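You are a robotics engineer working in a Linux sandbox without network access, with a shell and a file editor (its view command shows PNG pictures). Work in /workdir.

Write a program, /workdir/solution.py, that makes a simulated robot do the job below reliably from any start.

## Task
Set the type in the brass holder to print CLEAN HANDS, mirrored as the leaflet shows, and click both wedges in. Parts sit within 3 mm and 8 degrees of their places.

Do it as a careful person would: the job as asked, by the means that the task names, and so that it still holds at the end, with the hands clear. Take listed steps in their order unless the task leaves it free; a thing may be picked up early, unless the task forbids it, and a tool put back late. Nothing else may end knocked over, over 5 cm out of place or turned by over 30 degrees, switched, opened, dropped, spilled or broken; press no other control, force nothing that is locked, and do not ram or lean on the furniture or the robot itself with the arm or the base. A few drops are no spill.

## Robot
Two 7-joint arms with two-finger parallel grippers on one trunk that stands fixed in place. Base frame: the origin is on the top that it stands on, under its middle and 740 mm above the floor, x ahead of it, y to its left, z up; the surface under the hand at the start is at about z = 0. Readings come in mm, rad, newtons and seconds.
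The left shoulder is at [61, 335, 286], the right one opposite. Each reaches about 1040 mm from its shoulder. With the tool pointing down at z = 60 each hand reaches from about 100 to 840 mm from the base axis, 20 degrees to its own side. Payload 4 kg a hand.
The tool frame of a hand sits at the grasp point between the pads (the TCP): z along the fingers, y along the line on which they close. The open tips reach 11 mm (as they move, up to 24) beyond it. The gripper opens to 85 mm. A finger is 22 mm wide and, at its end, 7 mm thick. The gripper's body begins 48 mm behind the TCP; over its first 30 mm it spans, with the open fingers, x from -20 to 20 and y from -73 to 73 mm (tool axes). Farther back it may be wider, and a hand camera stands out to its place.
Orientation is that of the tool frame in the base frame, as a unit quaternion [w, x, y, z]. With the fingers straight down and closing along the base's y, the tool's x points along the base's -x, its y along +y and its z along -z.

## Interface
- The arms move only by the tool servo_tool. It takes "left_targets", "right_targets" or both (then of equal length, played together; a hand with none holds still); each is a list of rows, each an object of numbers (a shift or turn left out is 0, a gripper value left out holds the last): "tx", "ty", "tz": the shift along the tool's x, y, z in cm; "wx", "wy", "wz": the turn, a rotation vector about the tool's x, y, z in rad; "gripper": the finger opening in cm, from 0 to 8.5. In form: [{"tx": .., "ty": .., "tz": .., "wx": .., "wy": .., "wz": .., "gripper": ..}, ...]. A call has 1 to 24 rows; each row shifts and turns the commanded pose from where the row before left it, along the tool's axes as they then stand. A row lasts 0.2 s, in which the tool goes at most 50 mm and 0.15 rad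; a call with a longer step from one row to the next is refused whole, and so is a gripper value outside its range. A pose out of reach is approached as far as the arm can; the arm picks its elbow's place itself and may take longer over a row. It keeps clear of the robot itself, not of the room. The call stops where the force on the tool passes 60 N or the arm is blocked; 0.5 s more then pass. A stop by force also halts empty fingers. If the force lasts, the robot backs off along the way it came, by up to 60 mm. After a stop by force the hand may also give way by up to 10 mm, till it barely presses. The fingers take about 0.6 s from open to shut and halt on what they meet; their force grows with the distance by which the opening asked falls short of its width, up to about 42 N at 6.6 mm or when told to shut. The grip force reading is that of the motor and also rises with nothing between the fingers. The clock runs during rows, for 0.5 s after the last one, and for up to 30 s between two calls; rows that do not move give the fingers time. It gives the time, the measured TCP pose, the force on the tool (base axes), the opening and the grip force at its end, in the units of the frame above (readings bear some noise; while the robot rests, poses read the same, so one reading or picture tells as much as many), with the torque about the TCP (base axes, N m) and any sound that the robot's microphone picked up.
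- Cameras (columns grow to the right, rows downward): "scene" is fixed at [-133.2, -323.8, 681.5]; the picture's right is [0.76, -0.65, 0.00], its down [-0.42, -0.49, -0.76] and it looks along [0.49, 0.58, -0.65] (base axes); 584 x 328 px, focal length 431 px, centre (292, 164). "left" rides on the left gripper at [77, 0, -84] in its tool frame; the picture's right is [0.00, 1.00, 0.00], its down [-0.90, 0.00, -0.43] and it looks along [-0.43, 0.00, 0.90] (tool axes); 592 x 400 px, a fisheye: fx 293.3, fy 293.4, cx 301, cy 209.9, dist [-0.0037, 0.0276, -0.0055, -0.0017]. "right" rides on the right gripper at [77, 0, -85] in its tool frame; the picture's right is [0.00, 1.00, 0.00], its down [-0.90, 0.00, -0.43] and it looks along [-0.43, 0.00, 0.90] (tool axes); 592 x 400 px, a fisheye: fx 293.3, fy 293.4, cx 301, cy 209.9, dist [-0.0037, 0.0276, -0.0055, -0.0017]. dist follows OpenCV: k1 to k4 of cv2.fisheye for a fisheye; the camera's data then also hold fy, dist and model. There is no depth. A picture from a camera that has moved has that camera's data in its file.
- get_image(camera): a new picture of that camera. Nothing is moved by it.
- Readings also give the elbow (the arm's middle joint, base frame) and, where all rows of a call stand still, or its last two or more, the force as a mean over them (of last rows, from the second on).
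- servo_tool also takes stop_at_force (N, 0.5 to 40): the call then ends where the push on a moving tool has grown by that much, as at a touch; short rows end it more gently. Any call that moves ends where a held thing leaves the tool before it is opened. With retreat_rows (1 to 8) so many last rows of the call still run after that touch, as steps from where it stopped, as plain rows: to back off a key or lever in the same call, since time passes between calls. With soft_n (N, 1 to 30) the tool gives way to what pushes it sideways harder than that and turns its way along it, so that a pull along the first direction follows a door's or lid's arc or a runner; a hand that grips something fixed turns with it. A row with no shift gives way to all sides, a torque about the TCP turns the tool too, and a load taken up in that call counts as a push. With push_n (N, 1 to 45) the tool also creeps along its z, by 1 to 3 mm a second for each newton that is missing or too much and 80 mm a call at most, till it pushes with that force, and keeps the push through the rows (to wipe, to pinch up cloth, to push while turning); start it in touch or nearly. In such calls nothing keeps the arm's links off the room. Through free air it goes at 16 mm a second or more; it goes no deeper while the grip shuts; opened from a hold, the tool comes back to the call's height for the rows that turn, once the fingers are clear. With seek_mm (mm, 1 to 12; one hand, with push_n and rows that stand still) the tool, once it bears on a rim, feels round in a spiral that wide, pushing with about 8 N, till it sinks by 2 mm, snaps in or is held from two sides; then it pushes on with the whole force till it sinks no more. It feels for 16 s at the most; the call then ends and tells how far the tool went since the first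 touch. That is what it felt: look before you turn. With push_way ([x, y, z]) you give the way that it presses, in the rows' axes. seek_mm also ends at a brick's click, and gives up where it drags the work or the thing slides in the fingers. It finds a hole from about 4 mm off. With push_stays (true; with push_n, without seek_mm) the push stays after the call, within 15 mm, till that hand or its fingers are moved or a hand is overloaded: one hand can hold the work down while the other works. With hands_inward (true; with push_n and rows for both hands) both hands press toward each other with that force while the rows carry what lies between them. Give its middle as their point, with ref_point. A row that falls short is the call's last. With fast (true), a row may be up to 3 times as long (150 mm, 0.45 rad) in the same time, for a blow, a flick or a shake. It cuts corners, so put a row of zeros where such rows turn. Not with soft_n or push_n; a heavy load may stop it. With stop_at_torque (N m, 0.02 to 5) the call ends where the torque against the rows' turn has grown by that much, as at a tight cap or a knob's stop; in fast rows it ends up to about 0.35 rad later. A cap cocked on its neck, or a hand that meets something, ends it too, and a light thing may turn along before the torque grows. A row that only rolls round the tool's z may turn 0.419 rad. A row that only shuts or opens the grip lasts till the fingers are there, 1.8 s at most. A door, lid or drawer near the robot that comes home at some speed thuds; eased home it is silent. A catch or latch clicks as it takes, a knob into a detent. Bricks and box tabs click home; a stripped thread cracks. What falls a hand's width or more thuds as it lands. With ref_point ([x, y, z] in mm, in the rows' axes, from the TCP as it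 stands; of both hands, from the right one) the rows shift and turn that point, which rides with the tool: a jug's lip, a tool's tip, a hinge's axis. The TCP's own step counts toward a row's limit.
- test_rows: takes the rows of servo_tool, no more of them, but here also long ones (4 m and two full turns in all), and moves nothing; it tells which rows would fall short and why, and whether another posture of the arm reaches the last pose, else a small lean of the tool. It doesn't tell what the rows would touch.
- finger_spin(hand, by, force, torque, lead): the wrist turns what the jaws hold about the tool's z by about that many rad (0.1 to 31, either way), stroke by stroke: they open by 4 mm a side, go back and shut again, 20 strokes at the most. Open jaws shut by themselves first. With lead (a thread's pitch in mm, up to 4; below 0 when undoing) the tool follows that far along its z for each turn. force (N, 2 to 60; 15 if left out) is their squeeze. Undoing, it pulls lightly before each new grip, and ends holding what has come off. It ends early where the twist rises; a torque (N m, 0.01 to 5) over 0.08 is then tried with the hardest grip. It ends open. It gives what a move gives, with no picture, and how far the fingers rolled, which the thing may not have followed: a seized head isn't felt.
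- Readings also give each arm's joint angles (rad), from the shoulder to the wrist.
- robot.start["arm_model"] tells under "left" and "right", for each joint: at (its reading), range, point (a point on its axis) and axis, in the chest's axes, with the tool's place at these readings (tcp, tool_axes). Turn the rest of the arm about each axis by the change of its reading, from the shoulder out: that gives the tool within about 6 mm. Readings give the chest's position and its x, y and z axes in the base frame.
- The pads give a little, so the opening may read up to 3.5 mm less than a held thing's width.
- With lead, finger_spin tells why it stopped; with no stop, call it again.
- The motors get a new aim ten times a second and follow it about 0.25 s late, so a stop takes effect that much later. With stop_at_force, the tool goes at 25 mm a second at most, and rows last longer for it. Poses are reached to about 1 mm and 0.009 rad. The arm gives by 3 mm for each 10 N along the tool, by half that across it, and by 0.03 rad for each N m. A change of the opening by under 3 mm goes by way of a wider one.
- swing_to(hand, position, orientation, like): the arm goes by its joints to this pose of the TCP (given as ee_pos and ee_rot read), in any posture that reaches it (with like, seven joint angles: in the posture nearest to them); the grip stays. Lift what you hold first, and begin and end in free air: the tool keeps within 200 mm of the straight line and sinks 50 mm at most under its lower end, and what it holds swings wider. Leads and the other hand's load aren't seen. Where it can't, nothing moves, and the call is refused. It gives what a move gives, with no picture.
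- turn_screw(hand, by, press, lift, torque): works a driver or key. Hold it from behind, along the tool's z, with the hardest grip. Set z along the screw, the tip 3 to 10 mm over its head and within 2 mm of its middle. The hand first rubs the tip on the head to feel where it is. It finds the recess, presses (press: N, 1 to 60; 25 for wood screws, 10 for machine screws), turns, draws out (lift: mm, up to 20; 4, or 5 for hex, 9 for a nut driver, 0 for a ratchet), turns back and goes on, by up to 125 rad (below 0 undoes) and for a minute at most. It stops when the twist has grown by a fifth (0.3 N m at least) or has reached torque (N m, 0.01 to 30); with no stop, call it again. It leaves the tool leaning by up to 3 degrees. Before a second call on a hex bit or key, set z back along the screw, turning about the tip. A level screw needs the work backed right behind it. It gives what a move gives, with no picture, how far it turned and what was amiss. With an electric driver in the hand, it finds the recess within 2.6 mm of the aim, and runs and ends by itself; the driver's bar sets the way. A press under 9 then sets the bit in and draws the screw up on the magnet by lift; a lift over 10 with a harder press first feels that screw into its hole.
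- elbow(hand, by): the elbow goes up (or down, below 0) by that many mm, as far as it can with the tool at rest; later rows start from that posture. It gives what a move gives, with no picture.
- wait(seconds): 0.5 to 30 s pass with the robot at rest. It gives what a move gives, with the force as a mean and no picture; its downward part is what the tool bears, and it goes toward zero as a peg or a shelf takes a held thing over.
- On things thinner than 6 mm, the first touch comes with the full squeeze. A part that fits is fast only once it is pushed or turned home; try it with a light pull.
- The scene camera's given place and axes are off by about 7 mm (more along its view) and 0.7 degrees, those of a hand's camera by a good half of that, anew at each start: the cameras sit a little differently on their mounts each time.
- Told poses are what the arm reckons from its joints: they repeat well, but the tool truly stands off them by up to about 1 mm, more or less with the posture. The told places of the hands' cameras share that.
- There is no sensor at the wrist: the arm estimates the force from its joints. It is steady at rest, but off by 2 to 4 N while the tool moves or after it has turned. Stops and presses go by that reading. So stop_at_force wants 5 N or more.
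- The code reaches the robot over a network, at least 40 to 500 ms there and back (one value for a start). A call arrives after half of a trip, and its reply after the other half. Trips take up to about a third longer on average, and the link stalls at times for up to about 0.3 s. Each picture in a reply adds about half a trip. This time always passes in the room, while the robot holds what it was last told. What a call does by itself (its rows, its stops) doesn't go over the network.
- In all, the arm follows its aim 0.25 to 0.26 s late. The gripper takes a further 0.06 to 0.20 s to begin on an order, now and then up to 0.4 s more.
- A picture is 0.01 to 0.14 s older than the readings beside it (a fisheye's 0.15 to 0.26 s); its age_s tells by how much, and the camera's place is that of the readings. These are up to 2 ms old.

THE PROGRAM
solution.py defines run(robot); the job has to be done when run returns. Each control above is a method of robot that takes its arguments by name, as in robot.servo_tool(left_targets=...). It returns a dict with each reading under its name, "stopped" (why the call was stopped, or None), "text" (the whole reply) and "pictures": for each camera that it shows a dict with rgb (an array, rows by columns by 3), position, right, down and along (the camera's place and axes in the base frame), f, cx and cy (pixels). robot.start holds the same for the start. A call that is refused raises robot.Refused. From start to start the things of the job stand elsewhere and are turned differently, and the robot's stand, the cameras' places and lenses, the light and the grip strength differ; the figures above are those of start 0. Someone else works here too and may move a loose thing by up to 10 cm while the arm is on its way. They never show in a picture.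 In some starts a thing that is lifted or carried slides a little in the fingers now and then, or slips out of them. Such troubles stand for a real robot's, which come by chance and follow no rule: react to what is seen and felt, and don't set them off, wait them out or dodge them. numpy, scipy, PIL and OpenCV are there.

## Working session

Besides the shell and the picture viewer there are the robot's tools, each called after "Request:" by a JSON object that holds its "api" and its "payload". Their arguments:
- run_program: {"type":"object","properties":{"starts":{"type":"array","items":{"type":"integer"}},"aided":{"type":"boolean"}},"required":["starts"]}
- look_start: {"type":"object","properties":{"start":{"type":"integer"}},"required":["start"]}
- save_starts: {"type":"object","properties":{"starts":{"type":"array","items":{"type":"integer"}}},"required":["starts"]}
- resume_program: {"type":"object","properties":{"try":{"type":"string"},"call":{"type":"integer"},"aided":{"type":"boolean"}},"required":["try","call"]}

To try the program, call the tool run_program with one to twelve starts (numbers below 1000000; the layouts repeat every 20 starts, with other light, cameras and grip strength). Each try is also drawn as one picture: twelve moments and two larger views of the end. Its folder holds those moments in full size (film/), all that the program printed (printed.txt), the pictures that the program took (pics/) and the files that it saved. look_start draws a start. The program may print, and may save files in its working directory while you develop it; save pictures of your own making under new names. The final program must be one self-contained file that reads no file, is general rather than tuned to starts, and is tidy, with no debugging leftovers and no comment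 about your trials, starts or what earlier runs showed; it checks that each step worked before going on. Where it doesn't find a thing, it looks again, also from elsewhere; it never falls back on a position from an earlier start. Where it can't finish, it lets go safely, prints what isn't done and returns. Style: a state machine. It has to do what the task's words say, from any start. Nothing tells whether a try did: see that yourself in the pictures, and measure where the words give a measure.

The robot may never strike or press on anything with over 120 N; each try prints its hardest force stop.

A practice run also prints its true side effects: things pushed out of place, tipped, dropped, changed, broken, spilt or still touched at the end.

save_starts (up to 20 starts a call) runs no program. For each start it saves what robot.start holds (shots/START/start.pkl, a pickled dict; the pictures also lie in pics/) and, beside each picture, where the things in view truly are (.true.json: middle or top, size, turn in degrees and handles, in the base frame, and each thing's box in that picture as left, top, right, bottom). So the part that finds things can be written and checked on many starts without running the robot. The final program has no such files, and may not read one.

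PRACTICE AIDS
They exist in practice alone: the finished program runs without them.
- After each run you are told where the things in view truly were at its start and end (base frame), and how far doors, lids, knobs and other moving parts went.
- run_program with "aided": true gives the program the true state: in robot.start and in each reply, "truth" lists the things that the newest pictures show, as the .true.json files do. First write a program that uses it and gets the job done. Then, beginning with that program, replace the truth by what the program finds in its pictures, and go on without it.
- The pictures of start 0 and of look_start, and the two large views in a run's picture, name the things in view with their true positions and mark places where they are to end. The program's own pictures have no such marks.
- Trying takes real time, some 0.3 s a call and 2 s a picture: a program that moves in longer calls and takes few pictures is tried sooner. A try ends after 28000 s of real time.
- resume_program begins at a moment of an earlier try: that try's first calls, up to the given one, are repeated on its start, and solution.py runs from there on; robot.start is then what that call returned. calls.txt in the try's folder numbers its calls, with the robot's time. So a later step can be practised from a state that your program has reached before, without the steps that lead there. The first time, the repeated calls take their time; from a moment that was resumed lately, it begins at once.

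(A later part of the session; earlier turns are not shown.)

```bash
cd /workdir; ls; ls dev src runs | head -120; wc -l src/*; cat dev/monkey.txt; cat dev/tr.sh
```

```text
build.sh
dev
pics
runs
shots
solution.py
src
start0
dev:
base.py
calib0.py
cam.py
e1.py
e2.py
e3.py
e4.py
ed.py
feat.py
glyphs.py
hook.py
jl.py
lib.py
monkey.txt
mont.py
ok.py
r1.py
sum.sh
t1.py
t10.py
t11.py
t12.py
t13.py
t14.py
t15.py
t16.py
t17.py
t18.py
t19.py
t2.py
t20.py
t21.py
t22.py
t23.py
t3.py
t30.py
t31.py
t4.py
t5.py
t6.py
t7.py
t8.py
t9.py
tr.sh
vm.py
x1.py
x2.py
zoom.py

runs:
002_start13
003_start0
004_start0
005_start0
006_start0
006_start10
006_start14
007_start0
008_start1
009_start1
010_start0
010_start1
011_start10
011_start13
011_start14
011_start4
012_start13
013_start13
014_start13
015_start13
016_start13
017_start2
017_start3
017_start5
017_start6
017_start7
017_start9
018_start11
018_start12
018_start15
018_start7
018_start8
019_start16
019_start17
019_start18
019_start19
020_start18
021_start18
022_start18
023_start17
024_start18
025_start17
026_start1
026_start2
026_start3
026_start5

src:
a_geometry.py
b_models.py
c_vision.py
d_scene.py
e_arm.py
f_plan.py
g_job.py
  126 src/a_geometry.py
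  129 src/b_models.py
  271 src/c_vision.py
  230 src/d_scene.py
  162 src/e_arm.py
  276 src/f_plan.py
  504 src/g_job.py
 1698 total
dict(n=8,p=.6,near=5,h=1,at=range(4,14))
#!/bin/sh
d=${1:-$(ls -t /workdir/runs | head -1)}; grep -nE "^STATE|Setback|>>|!!|truth|  part |TEST|ELBOW" /workdir/runs/$d/log.txt | grep -v "heard: snap$" | grep -vE "STATE (choose|insert|verify)" | cut -c1-${W:-170}
```

```bash
cd /workdir; cat src/a_geometry.py src/b_models.py
```

```text
"""Sets CLEAN HANDS, mirrored, in the brass type holder and locks both rows with their wedges.

Lengths are in mm, angles in degrees, poses are 4 x 4 matrices in the base frame.
"""
import functools
import itertools
import re
from dataclasses import dataclass, replace

import cv2
import numpy as np
from scipy import ndimage
from scipy.optimize import least_squares
from scipy.spatial.transform import Rotation

# ---------------------------------------------------------------- the kit

MAT_TOP = 6.0
HOLDER_HALF = np.array([66.0, 39.0, 8.0])   # x runs toward the blue dots, y toward the first row
HOLDER_TOP = MAT_TOP + 16.0
SLOT_HALF = np.array([55.1, 9.6])
SLOT_DEPTH = 10.0
SLOT_FLOOR = HOLDER_TOP - SLOT_DEPTH
SLOT_Y = (20.0, -20.0)
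DOT_X = 60.7
HALF = {"block": np.array([8.0, 9.0, 12.0]), "wedge": np.array([6.0, 9.0, 10.0])}
PAD_HALF = np.array([7.5, 8.5])
WOOD_TOP, PAD_TOP, GLYPH_MID = 8.0, 10.5, 11.25

# As the leaflet shows them, from the holder's plain end to the dots.
ROWS = (("heart", "N", "A", "E", "L", "C", "wedge"), ("S", "D", "N", "A", "H", "heart", "wedge"))
SPARES = ("T", "Y")
SAME_UPSIDE_DOWN = ("H", "N", "S", "wedge")


# ---------------------------------------------------------------- poses

def shift(x=0.0, y=0.0, z=0.0):
    pose = np.tile(np.eye(4), np.broadcast(x, y, z).shape + (1, 1))
    pose[..., 0, 3], pose[..., 1, 3], pose[..., 2, 3] = x, y, z
    return pose


def turn(x=0.0, y=0.0, z=0.0):
    """The turn by a rotation vector."""
    vector = np.stack(np.broadcast_arrays(x, y, z), -1).astype(float)
    pose = np.tile(np.eye(4), vector.shape[:-1] + (1, 1))
    matrices = Rotation.from_rotvec(vector.reshape(-1, 3), degrees=True).as_matrix()
    pose[..., :3, :3] = matrices.reshape(vector.shape[:-1] + (3, 3))
    return pose


def place_of(pose):
    return pose[..., :3, 3]


def moved_to(pose, place):
    pose = pose.copy()
    pose[..., :3, 3] = place
    return pose


def raised(pose, height):
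    return shift(z=height) @ pose


def rotation_vector(pose):
    return Rotation.from_matrix(pose[:3, :3]).as_rotvec(degrees=True)


def heading(vector):
    return np.degrees(np.arctan2(vector[1], vector[0]))


def wrap(angle):
    return (angle + 180.0) % 360.0 - 180.0


def carry(pose, points):
    """Points given in the frame of one pose (or of each of many), in the outer frame."""
    return points @ np.swapaxes(pose[..., :3, :3], -1, -2) + pose[..., None, :3, 3]


def grid(*axes):
    return np.stack(np.meshgrid(*axes, indexing="ij"), -1).reshape(-1, len(axes))


def span(reach, step):
    count = int(reach / step)
    return np.arange(-count, count + 1) * float(step)


def corners_of(half):
    return grid(*zip(-half, half))


def box_distance(points, half):
    """Signed distance of points from a box about the origin."""
    beyond = np.abs(points) - half
    return np.linalg.norm(np.maximum(beyond, 0), axis=-1) + np.minimum(beyond.max(-1), 0)


inverse = np.linalg.inv
norm = np.linalg.norm


# ---------------------------------------------------------------- the hand's shape

def tip_reach(opening):
    """How far the fingertips stand beyond the TCP; they swing on links 57 mm long."""
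    return 24.0 - 57.0 + np.sqrt(57.0 ** 2 - (opening / 2 - 6.3) ** 2)


def hand_boxes(opening):
    """The hand as boxes (least corner, greatest corner) in the tool frame."""
    inner, tip = opening / 2, tip_reach(opening)
    finger = [((-11, inner, tip - 38), (11, inner + 7.5, tip)),
              ((-8, inner + 7, tip - 22), (8, inner + 13, tip - 5)),
              ((-14, inner + 3, tip - 40), (14, inner + 20, tip - 22)),
              ((-20, inner, tip - 58), (20, inner + 32, tip - 38)),
              ((-20, 10, -80), (20, 73, tip - 58))]
    mirrored = [((a[0], -b[1], a[2]), (b[0], -a[1], b[2])) for a, b in finger]
    body = [((-20, -40, -80), (20, 40, -48)), ((-40, -42, -170), (40, 42, -76)),
            ((-56, -20, -120), (-35, 20, -78)), ((55, -19, -114), (98, 19, -78)),
            ((30, -49, -172), (80, 49, -128)), ((-46, -46, -330), (46, 46, -170))]
    return np.array(finger + mirrored + body, float)


# ---------------------------------------------------------------- what the things look like

@dataclass
class Outline:
    """Edges of a thing as rows of points, and spots on it that bear its telling colour."""
    points: np.ndarray      # edge, point, xyz
    faces: np.ndarray       # edge, the two faces that meet there, their normals
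    spots: np.ndarray = None
    spot_normals: np.ndarray = None
    colour: str = None

    def unhidden(self, eye, boxes):
        """The outline without the edges that the boxes (pose, half sizes) hide from the eye."""
        toward = (eye - self.points) / norm(eye - self.points, axis=-1, keepdims=True)
        rays = self.points + np.arange(2, 50, 2)[:, None, None, None] * toward
        hidden = np.zeros(self.points.shape[:2], bool)
        for pose, half in boxes:
            hidden |= (box_distance(carry(inverse(pose), rays), half) < 0).any(0)
        shown = hidden.mean(1) < 0.4
        return Outline(self.points[shown], self.faces[shown])


def prism_edges(profile, half_y, piece=25.0):
    """Edges of a convex x-z profile (anticlockwise) drawn out along y, cut into short pieces."""
    corners = np.array([(x, 0.0, z) for x, z in profile])
    sides = np.roll(corners, -1, 0) - corners
    normals = np.cross(sides, (0, -1, 0)) / norm(sides, axis=1, keepdims=True)
    across = np.array([0.0, 1.0, 0.0])
    lines = []
    for i, corner in enumerate(corners):
        lines.append((corner - across * half_y, corner + across * half_y, normals[i - 1], normals[i]))
        for sign in (-1, 1):
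            start = corner + sign * across * half_y
            lines.append((start, start + sides[i], normals[i], sign * across))
    edges = []
    for start, end, *faces in lines:
        pieces = int(np.ceil(norm(end - start) / piece))
        for i in range(pieces):
            fractions = (i + np.linspace(0.12, 0.88, 7)) / pieces
            edges.append((start + fractions[:, None] * (end - start), np.array(faces)))
    return edges


def box_edges(half, low, high):
    return prism_edges([(-half[0], low), (half[0], low), (half[0], high), (-half[0], high)], half[1])


def side_spots(half, heights):
    """Spots and their normals round the four sides of a box."""
    spots = []
    for axis, sign, along, z in itertools.product((0, 1), (-1, 1), (-0.6, 0.0, 0.6), heights):
        spot, normal = np.array([0.0, 0.0, z]), np.zeros(3)
        spot[axis], spot[1 - axis], normal[axis] = sign * half[axis], along * half[1 - axis], sign
        spots.append((spot, normal))
    return spots


def make_outline(edges, spots=(), colour=None):
    return Outline(*map(np.array, zip(*edges)), *map(np.array, zip(*spots)), colour=colour)


def block_outline():
    wood = box_edges(HALF["block"], -HALF["block"][2], WOOD_TOP)
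    for _, faces in wood:   # the pad hides the wood's far top edges
        if faces[:, 2].max() > 0.5:
            faces[:] = faces[faces[:, 2].argmin()]
    pad = [edge for edge in box_edges(PAD_HALF, WOOD_TOP, PAD_TOP) if edge[1][:, 2].max() > 0.5]
    return make_outline(wood + pad, side_spots(PAD_HALF, [(WOOD_TOP + PAD_TOP) / 2]), "pink")


def wedge_outline():
    x, y, z = HALF["wedge"]
    edges = prism_edges([(-3.8, -z), (3.8, -z), (x, -3), (5.7, z), (-5.7, z), (-x, -3)], y)
    top = [(np.array([a, b, z]), np.array([0.0, 0.0, 1.0])) for a in (-4, 4) for b in (-7, 0, 7)]
    return make_outline(edges, side_spots(HALF["wedge"], (-3, 3, 8)) + top, "blue")


def holder_outline():
    """The holder's frame lies in the middle of its top. Its short ends alone tell its place lengthwise, so they count more."""
    rims = [(points + (0, y, 0), np.array([(0.0, 0.0, 1.0)] * 2))
            for points, faces in box_edges(SLOT_HALF, -SLOT_DEPTH, 0.0) if faces[:, 2].max() > 0.5 for y in SLOT_Y]
    box = box_edges(HOLDER_HALF, -2 * HOLDER_HALF[2], 0.0)
    ends = [edge for edge in box if np.ptp(edge[0][:, 1]) > 1]
    return make_outline(box + rims + 2 * ends)


OUTLINES = {"block": block_outline(), "wedge": wedge_outline(), "holder": holder_outline()}


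def arc(x, y, rx, ry, start, end):
    angles = np.radians(np.linspace(start, end, 13))
    return list(zip(x + rx * np.cos(angles), y + ry * np.sin(angles)))


# The letters as they stand on the type, mirrored, as lines of a round pen.
STROKES = {
    "A": [[(-4.6, -5.8), (0, 5.8), (4.6, -5.8)], [(-3.1, -2.0), (3.1, -2.0)]],
    "C": [arc(-0.5, 0, 4.9, 5.8, -130, 130)],
    "D": [[(3.9, -5.8), (3.9, 5.8)] + arc(1.2, 0, 5.3, 5.8, 90, 270) + [(3.9, -5.8)]],
    "E": [[(-3.5, 5.8), (3.5, 5.8), (3.5, -5.8), (-3.5, -5.8)], [(3.5, 0), (-2.4, 0)]],
    "H": [[(-4, -5.8), (-4, 5.8)], [(4, -5.8), (4, 5.8)], [(-4, 0), (4, 0)]],
    "L": [[(3.5, 5.8), (3.5, -5.8), (-3.5, -5.8)]],
    "N": [[(-4, 5.8), (-4, -5.8), (4, 5.8), (4, -5.8)]],
    "S": [arc(0, 2.9, 3.5, 2.9, 153, -90) + arc(0, -2.9, 3.5, 2.9, 90, 333)],
    "T": [[(-4.6, 5.8), (4.6, 5.8)], [(0, 5.8), (0, -5.8)]],
    "Y": [[(-4.4, 5.8), (0, 0), (4.4, 5.8)], [(0, 0), (0, -5.8)]],
    "heart": [arc(-2.9, 2.4, 2.2, 2.2, 0, 220) + [(0, -4.0)] + arc(2.9, 2.4, 2.2, 2.2, -40, 180)],
}
GLYPHS = tuple(STROKES)
FACE_POINTS = grid(span(6, 1), span(7, 1), [GLYPH_MID])


def glyph_pattern(name, softness):
    """The face's brightness at the face points, with zero mean and unit length."""
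    scale, middle = 10, 140
    canvas = np.ones((2 * middle + 1,) * 2, np.float32)
    lines = [np.round(np.array(line) * scale + middle).astype(np.int32) for line in STROKES[name]]
    cv2.polylines(canvas, lines, False, 0.0, 22)
    if name == "heart":
        cv2.fillPoly(canvas, lines, 0.0)
    column, row = (FACE_POINTS[:, :2] * scale + middle).astype(int).T
    pattern = cv2.GaussianBlur(canvas, (0, 0), softness * scale)[row, column]
    pattern -= pattern.mean()
    return pattern / norm(pattern)


PATTERNS = {softness: np.array([glyph_pattern(name, softness) for name in GLYPHS]) for softness in (0.6, 0.9, 1.2)}
```

```bash
cd /workdir; cat src/g_job.py
```

```text
# ---------------------------------------------------------------- the job

MOST_SETBACKS = 60
MOST_PRESSES = 3
MOST_TRIES = 40         # choices of a part without one more part in its seat
SWEEPS = ((0, (410, 240), 175), (75, (340, 200), 135), (-30, (430, 270), 135), (40, (380, 220), 190))


@dataclass
class Seat:
    name: str
    pose: np.ndarray    # in the holder's frame, with the row pushed up to the plain end

    @property
    def kind(self):
        return "wedge" if self.name == "wedge" else "block"


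def seats():
    pitch = 2 * HALF["block"][0]
    for names, y in zip(ROWS, SLOT_Y):
        for i, name in enumerate(names[:-1]):
            yield Seat(name, shift(-SLOT_HALF[0] + (i + 0.5) * pitch, y, HALF["block"][2] - SLOT_DEPTH))
        yield Seat("wedge", shift(pitch * len(names[:-1]) / 2, y, HALF["wedge"][2] - SLOT_DEPTH))


class Job:
    """A state machine: each state is a method that gives the next state."""

    def __init__(self, robot):
        self.robot = robot
        self.arms = [Arm(robot, "left"), Arm(robot, "right")]
        self.arm = self.arms[0]     # the one at work; the other waits at home
        self.scene = Scene()
        self.planner = Planner(self.scene, self.arms)
        self.seats = list(seats())
        self.sweeps = itertools.cycle(SWEEPS)
        self.part = None            # the part being fetched
        self.plan = None
        self.doubt = None           # a place to look at again before the next part is chosen
        self.surveyed = False
        self.inspection_due = False
        self.faults = []
        self.setbacks = self.tries = self.searches = self.insertions = self.presses = self.furthest = 0
        self.first = self.begin

    def run(self):
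        state = self.first
        while state:
            try:
                state = state()
            except (Setback, self.robot.Refused) as setback:
                print("Setback:", setback)
                self.setbacks += 1
                state = self.recover if self.setbacks < MOST_SETBACKS else self.finish

    # ------------------------------------------------------------ helpers

    @property
    def seat(self):
        return self.seats[len(self.scene.seated)]

    @property
    def slot(self):
        return self.scene.holder @ self.seat.pose

    @property
    def wedges(self):
        return [part for part in self.scene.seated if part.kind == "wedge"]

    @property
    def locked(self):
        return sum(arm.clicks for arm in self.arms) >= len(self.wedges)

    @property
    def free_arms(self):
        """The arms that may be used now, the one at work first."""
        return [self.arm] + [arm for arm in self.arms if arm is not self.arm and self.arm.load is None]

    def use(self, arm):
        if arm is not self.arm:
            self.travel(self.arm.home)
            self.arm = arm

    def travel(self, goal, opening=None):
        """Goes to a pose in free air, leg by leg, so that the elbow can't swing far out."""
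        arm = self.arm
        if arm.bend < 0 or arm.refusals > 2:
            arm.unfold()
        poses = self.planner.route(arm, arm.aim, goal, arm.load)
        for first in range(0, len(poses), 10):
            leg = poses[first:first + 10]
            if arm.bend < 22 or arm.elbow_strays(leg[-1]) or not arm.can_follow(leg):
                arm.raise_elbow()
                if not arm.can_follow(leg):
                    self.planner.barred.append((arm, goal))
                    raise Setback("a pose is out of reach")
            arm.move(*leg, opening=opening, rest=int(leg[-1] is goal))

    def look_from(self, tool, opening=OPEN):
        self.travel(tool, opening if self.arm.load is None else None)
        return self.arm.look()

    def look_round(self, place, height, count):
        """Views of a place from several sides, by the arm at work unless the other gets round it better."""
        arm, tools = max(((arm, self.planner.viewpoints(arm, place, height, count)) for arm in self.free_arms),
                         key=lambda choice: min(len(choice[1]), 2))
        self.use(arm)
        return [self.look_from(tool, WIDE if height > 70 else OPEN) for tool in tools]

    def look_again(self, place, height=120, count=2):
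        """Brings the scene up to date round a place."""
        views = self.look_round(place, height, count)
        self.scene.forget_missing(views, height + 130)
        self.scene.scan(views, height + 170)

    def sweep_bench(self):
        """Views of the whole bench as (arm, view); each sweep takes them from other places."""
        offset, xs, height = next(self.sweeps)
        taken = []
        for arm, ys in zip(self.arms, ((400, 250, 100), (-50, -200, -350))):
            self.use(arm)
            for i, y in enumerate(ys):
                for x in xs[::1 - 2 * (i % 2)]:
                    tool = tool_pose((x, min(y + offset, 420), height), -90)
                    if self.planner.reaches(arm, tool):
                        taken.append((arm, self.look_from(tool, WIDE)))
        return taken

    def calibrate_camera(self):
        scene, arm = self.scene, self.arm
        middle = np.append(scene.holder[:2, 3], 80)
        views = []
        for yaw, aside in ((-90, (0, 30)), (-180, (25, -25)), (-180, (25, 25)), (-270, (0, -30))):
            tools = [tool_pose(middle + (*aside, 0), yaw, lean) @ shift(-77)
                     for lean in ((0, 0), (0, 10), (10 * arm.sign, 10), (15 * arm.sign, 20))]
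            views += [self.look_from(tool, WIDE) for tool in [t for t in tools if self.planner.reaches(arm, t)][:1]]
        if len(views) < 2:
            raise Setback("the holder is out of reach")
        correction, holder, match = calibrate(views, scene.holder)
        if match < 0.5:
            raise Setback("the holder is not where it was seen")
        arm.correction, scene.holder = correction, holder
        for view in views:
            view.correct(correction)
        scene.orient_holder(views)

    def sits(self, part, seat):
        """Whether a measured part stands in that seat, the right way round."""
        off = inverse(self.scene.holder @ seat.pose) @ part.pose
        yaw = wrap(heading(off[:3, 0]))
        if seat.name in SAME_UPSIDE_DOWN:
            yaw = wrap(2 * yaw) / 2
        return (part.name == seat.name and part.standing and abs(yaw) < 7
                and (np.abs(place_of(off) - (1, 0, 0)) < (3.5, 2.5, 2.5)).all())

    def shows(self, view, seat):
        """Whether the view shows the right part in that seat."""
        part = Part(seat.kind, self.scene.holder @ seat.pose)
        if not best_views([view], part.place + (0, 0, 10)):
            return False
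        if seat.kind == "wedge":
            top = carry(part.pose, grid(span(3, 1), span(6, 1), [HALF["wedge"][2]]))
            return sample(view.colours["blue"], view.project(top)).mean() > 0.7
        return self.scene.remeasure(part, view) and self.sits(part, seat)

    def count_seated(self):
        self.scene.seated.append(Part(self.seat.kind, self.seat.pose, self.seat.name))
        self.doubt = None
        self.inspection_due = len(self.scene.seated) == len(self.seats) or self.seat.kind == "wedge"
        if len(self.scene.seated) > self.furthest:
            self.furthest = len(self.scene.seated)
            self.tries = self.searches = self.presses = 0
            self.planner.barred.clear()

    def mistrust(self, place):
        """Marks a place to be looked at again, and with it the type if that is near."""
        self.doubt = place
        self.inspection_due |= self.scene.off_holder(place)[0] < 20

    def let_go(self, opening):
        arm = self.arm
        self.doubt, arm.load = place_of(arm.tool @ arm.load), None
        arm.grip(opening)
        arm.move(hover(arm.aim), stride=10)

    # ------------------------------------------------------------ states: finding things

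    def begin(self):
        for arm in self.arms:
            arm.unfold()
        return self.survey

    def survey(self):
        """Finds the mat, the holder and the parts, and how each camera sits on its hand."""
        taken = self.sweep_bench()
        views = [view for _, view in taken]
        if not (self.scene.find_mat(views) and self.scene.find_holder(views)):
            raise Setback("the holder is not to be seen")
        for arm in self.arms[::-1]:
            self.use(arm)
            self.calibrate_camera()
        for arm, view in taken:
            view.correct(arm.correction)
        self.scene.find_mat(views)
        self.scene.scan(views)
        self.surveyed = True
        return self.choose

    def choose(self):
        """Picks the part to fetch next: first any that lies astray on the holder, then the next of the row."""
        scene = self.scene
        if self.doubt is not None:
            place, self.doubt = self.doubt, None
            self.look_again(place, 90, 3)
        if not self.locked and self.presses < MOST_PRESSES:
            return self.lock
        if self.inspection_due:
            return self.inspect
        self.tries += 1
        if len(scene.seated) == len(self.seats) or self.tries > MOST_TRIES:
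            return self.finish
        if self.tries % 12 == 0:
            self.planner.barred.clear()
        loose = [part for part in scene.loose if self.planner.tries_at(part) < 5]
        astray = [part for part in loose if scene.off_holder(part.place)[0] < 3]
        for part in astray:
            if self.sits(part, self.seat):
                scene.loose.remove(part)
                self.count_seated()
                return self.choose
        named = [part for part in loose if part.name == self.seat.name]
        unread = [part for part in loose if part.name is None and self.seat.kind == "block"]
        if astray:
            self.part = max(astray, key=lambda part: (inverse(scene.holder) @ part.pose)[:3, 3] @ (1, 0, 10))
        elif named or unread:
            self.part = min(named or unread, key=lambda part: (
                self.planner.tries_at(part), not part.standing, norm(part.place - place_of(self.arm.aim))))
        else:
            return self.search
        self.plan = self.part in named and self.planner.to_slot(self.part, self.slot, self.arms)
        return self.approach if self.plan else self.examine

    def search(self):
        """Looks for a missing part: among doubtful readings, at faint traces, and all over the bench."""
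        scene = self.scene
        wanted = [seat.name for seat in self.seats[len(scene.seated):]]
        names = [part.name for part in scene.loose]
        for part in scene.loose:
            if part.name in GLYPHS and not part.closely_seen and names.count(part.name) > max(
                    wanted.count(part.name), part.name in SPARES):
                part.name = None
        if self.seat.kind == "block" and names != [part.name for part in scene.loose]:
            return self.choose
        self.searches += 1
        hints = [hint for hint in scene.hints if all(norm(hint[1] - place_of(pose)) > 15 for _, pose, _ in scene.boxes())]
        if hints and self.searches % 4:
            place = max(hints, key=lambda hint: hint[0])[1]
            self.look_again(place, 60)
            scene.hints = [hint for hint in hints if norm(hint[1] - place) > 40]
        else:
            self.searches += -self.searches % 4
            if self.searches > 4 * len(SWEEPS):
                return self.finish
            views = [view for _, view in self.sweep_bench()]
            scene.forget_missing(views, 300)
            scene.scan(views)
        return self.choose

    def approach(self):
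        """Looks at a standing part from over its grip, and aims the grip by that picture."""
        scene, part, plan = self.scene, self.part, self.plan
        self.use(plan.arm)
        view = self.look_from(hover(plan.tool_at(plan.part.pose), spare=6))
        if not scene.remeasure(part, view):
            scene.loose.remove(part)
            self.look_again(part.place)
            return self.choose
        scene.forget_missing([view], 170)
        scene.scan([view], 200)
        self.plan = part.name == self.seat.name and self.planner.to_slot(part, self.slot, [self.arm])
        return self.grasp if self.plan else self.choose

    def examine(self):
        """Looks from several sides at a part that can't go straight into the holder."""
        scene, part = self.scene, self.part
        plan = self.planner.to_mat(part, self.slot, self.arms)
        self.use(plan.arm if plan else self.arm)
        views = self.look_round(part.place, 55, 3)
        scene.loose.remove(part)
        scene.forget_missing(views, 190)
        scene.scan(views, 220)
        found = [other for other in scene.loose if norm(other.place - part.place) < 20]
        if not found:
            self.look_again(part.place)
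            return self.choose
        self.part = part = min(found, key=lambda other: norm(other.place - part.place))
        part.closely_seen = True
        astray = scene.off_holder(part.place)[0] < 3
        if part.name == self.seat.name:
            if self.planner.to_slot(part, self.slot, self.arms) or self.sits(part, self.seat):
                return self.choose
        elif part.name and not astray:
            return self.choose
        self.plan = self.planner.to_mat(part, self.slot, [self.arm]) or self.planner.to_mat(part, self.slot, self.arms)
        if not self.plan:
            self.planner.barred.append((None, part.pose))
            raise Setback("there is no room to grip a part")
        self.use(self.plan.arm)
        return self.grasp

    def relocate(self):
        """Finds the holder again after it was moved."""
        scene = self.scene
        last = scene.holder
        scene.loose = [part for part in scene.loose if scene.off_holder(part.place)[0] > 10]
        views = self.look_round(place_of(last), 190, 3)
        if not (scene.track_holder(views, 16) or scene.find_holder(views) and scene.track_holder(views, 16)):
            scene.holder = last
            raise Setback("the holder is not to be seen")
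        scene.orient_holder(views)
        scene.forget_missing(views, 300)
        scene.scan(views)
        self.inspection_due = True
        return self.choose if self.arm.load is None else self.bring

    # ------------------------------------------------------------ states: moving parts

    def grasp(self):
        arm, plan = self.arm, self.plan
        tool = plan.tool_at(plan.part.pose)
        over = hover(tool)
        if norm(rotation_vector(inverse(arm.aim) @ over)) > 10 or norm((over - arm.aim)[:2, 3]) > 10:
            self.travel(over, plan.opening)
        self.scene.loose.remove(self.part)
        self.mistrust(self.part.place)
        self.insertions = 0
        arm.move(raised(tool, 16), opening=plan.opening, stride=12)
        stopped = arm.follow([tool], stride=4, stop_at_force=10)
        if not stopped:
            arm.grip(0)
        if stopped or not plan.least_width < arm.opening < plan.width + 1.5:
            self.planner.barred.append((arm, tool))
            arm.grip(plan.opening)
            raise Setback("the fingers did not get the part")
        arm.load = plan.grip = moved_to(plan.grip, place_of(inverse(arm.tool) @ plan.part.pose) * (1, 0, 1))
        arm.move(hover(arm.aim, arm.load), stride=5, stop_at_force=15)
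        self.doubt = None
        return self.bring if plan.goal is None else self.set_down

    def put_aside(self):
        """Finds a spot on the mat for a held part that can't go where it was meant to."""
        arm, plan = self.arm, self.plan
        plan.part.pose = arm.aim @ plan.grip
        spots = self.planner.free_spots(plan.part)
        for rest in min(RESTS, key=lambda rest: plan.tool_at(rest)[2, 2]), moved_to(plan.part.pose, 0):
            aside = self.planner.with_goal(plan, rest, spots)
            if aside:
                self.plan = aside
                return self.set_down
        self.planner.barred.clear()
        raise Setback("there is no room to set a part down")

    def set_down(self):
        arm, plan = self.arm, self.plan
        tool = plan.tool_at(plan.goal)
        self.travel(hover(tool, arm.load))
        arm.move(raised(tool, 10), stride=5, stop_at_force=10)
        arm.follow([raised(tool, -1)], stride=1.5, stop_at_force=8)
        self.let_go(plan.opening)
        if plan.face_on:
            self.scene.loose.append(Part(plan.part.kind, plan.goal, plan.part.name, closely_seen=True))
            self.doubt = None
        return self.choose

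    def bring(self):
        """Carries the part over its seat, and measures both the holder and the part in the fingers."""
        arm, scene, plan = self.arm, self.scene, self.plan
        view = self.look_from(hover(plan.tool_at(self.slot), arm.load))
        self.insertions += 1
        if not scene.track_holder([view]):
            return self.relocate if self.insertions < 3 else self.put_aside
        grip, match = measure_held(view, plan.part)
        if match < (0.8 if plan.part.kind == "block" else 0.55):
            raise Setback("the part does not show in the fingers")
        arm.load = plan.grip = grip
        tips = carry(inverse(grip), grid((-11, 11), [0], [tip_reach(plan.width)]))
        half = HALF[plan.part.kind]
        toward_row = (tips[:, 0] * np.sign(tips[:, 0].mean())).min()
        if toward_row < -half[0] - 1.5 or tips[:, 2].min() < SLOT_DEPTH - half[2] + 0.5 or grip[2, 2] > -0.96:
            return self.put_aside
        return self.insert

    def insert(self):
        """Lowers the part into the slot; a block goes in clear of its neighbour and then slides up to it."""
        arm, plan = self.arm, self.plan
        lead = 4.0 if self.seat.kind == "block" else 0.0

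        def tool(along, up):
            return plan.tool_at(self.slot @ shift(along, 0, up))

        self.inspection_due = True
        arm.move(tool(lead, 29), stride=6)
        arm.move(tool(lead, SLOT_DEPTH + 3), stride=4, stop_at_force=10)
        stopped = arm.follow([tool(lead, 2)], stride=1.5, stop_at_force=14)
        height = (arm.aim - tool(lead, 0))[2, 3] if stopped else 1.0
        if height > 5.5 or arm.lost_load:
            raise Setback(stopped)
        if lead:
            arm.move(tool(-1.0, height), stride=1.5)
        self.let_go(26)
        return self.verify

    def verify(self):
        """Looks whether the part stands in its seat."""
        seat = self.seat
        view = self.look_from(raised(self.arm.aim @ shift(-25), 8))
        self.scene.track_holder([view])
        if not self.shows(view, seat):
            raise Setback("the part does not show in its seat")
        self.count_seated()
        return self.lock if seat.kind == "wedge" else self.choose

    def lock(self):
        """Presses the wedges home till they click: with shut fingertips, as opening a grip can pull one loose."""
        scene = self.scene
        self.presses += 1
        for wedge in self.wedges[::-1]:
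            arm, tips = self.planner.to_press(wedge, self.free_arms)
            self.use(arm)
            if not scene.track_holder([self.look_from(hover(scene.holder @ tips), 0)]):
                return self.relocate
            tool = scene.holder @ tips
            arm.move(raised(tool, 6), stride=4, stop_at_force=10)
            for depth in (2.5, 4.5, 7):
                arm.move(*[raised(tool, -depth)] * 3, raised(tool, 6), stride=1.5)
                if self.locked:
                    break
            arm.move(hover(tool))
            if self.locked:
                return self.choose
        raise Setback("a wedge did not click")

    def inspect(self):
        """Looks over all that is seated; blocks that are out of place and not locked in count as loose again."""
        scene = self.scene
        views = self.look_round(place_of(scene.holder), 80, 2)
        if not scene.track_holder(views):
            return self.relocate
        self.faults = []
        for i, seat in enumerate(self.seats[:len(scene.seated)]):
            if any(self.shows(view, seat) for view in views):
                continue
            views += self.look_round(place_of(scene.holder @ seat.pose), 55, 2)
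            if any(self.shows(view, seat) for view in views[-2:]):
                continue
            if any(part.kind == "wedge" for part in scene.seated[i:]):
                self.faults.append(seat)
            else:
                del scene.seated[i:]
                break
        scene.scan(views, 220)
        self.inspection_due = False
        return self.choose

    # ------------------------------------------------------------ states: setbacks and the end

    def recover(self):
        """Backs off upward, finds out whether the part is still held, and looks where something went wrong."""
        arm = self.arm
        arm.read(self.robot.wait(seconds=1))
        if arm.lost_load:
            self.mistrust(place_of(arm.tool @ arm.load))
            arm.load = None
        arm.aim = arm.tool
        arm.move(hover(arm.aim, arm.load), stride=5, stop_at_force=25)
        if not self.surveyed:
            return self.survey
        if arm.load is not None:
            self.insertions += 1
            return self.bring if self.plan.goal is None and self.insertions < 4 else self.put_aside
        return self.choose

    def finish(self):
        """Sets down what is still held, takes the hand away and tells how the job stands."""
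        try:
            if self.arm.load is not None:
                self.put_aside()()
            self.travel(self.arm.home)
        except (Setback, self.robot.Refused) as setback:
            print("The hand did not get home:", setback)
        undone = self.faults + self.seats[len(self.scene.seated):]
        for seat in undone:
            print(f"Not done: {seat.name} in row {1 + SLOT_Y.index(seat.pose[1, 3])}")
        if not self.locked:
            print("Not done: a wedge has not clicked in")
        elif not undone:
            print("The type is set and both wedges have clicked in.")


def run(robot):
    Job(robot).run()
```

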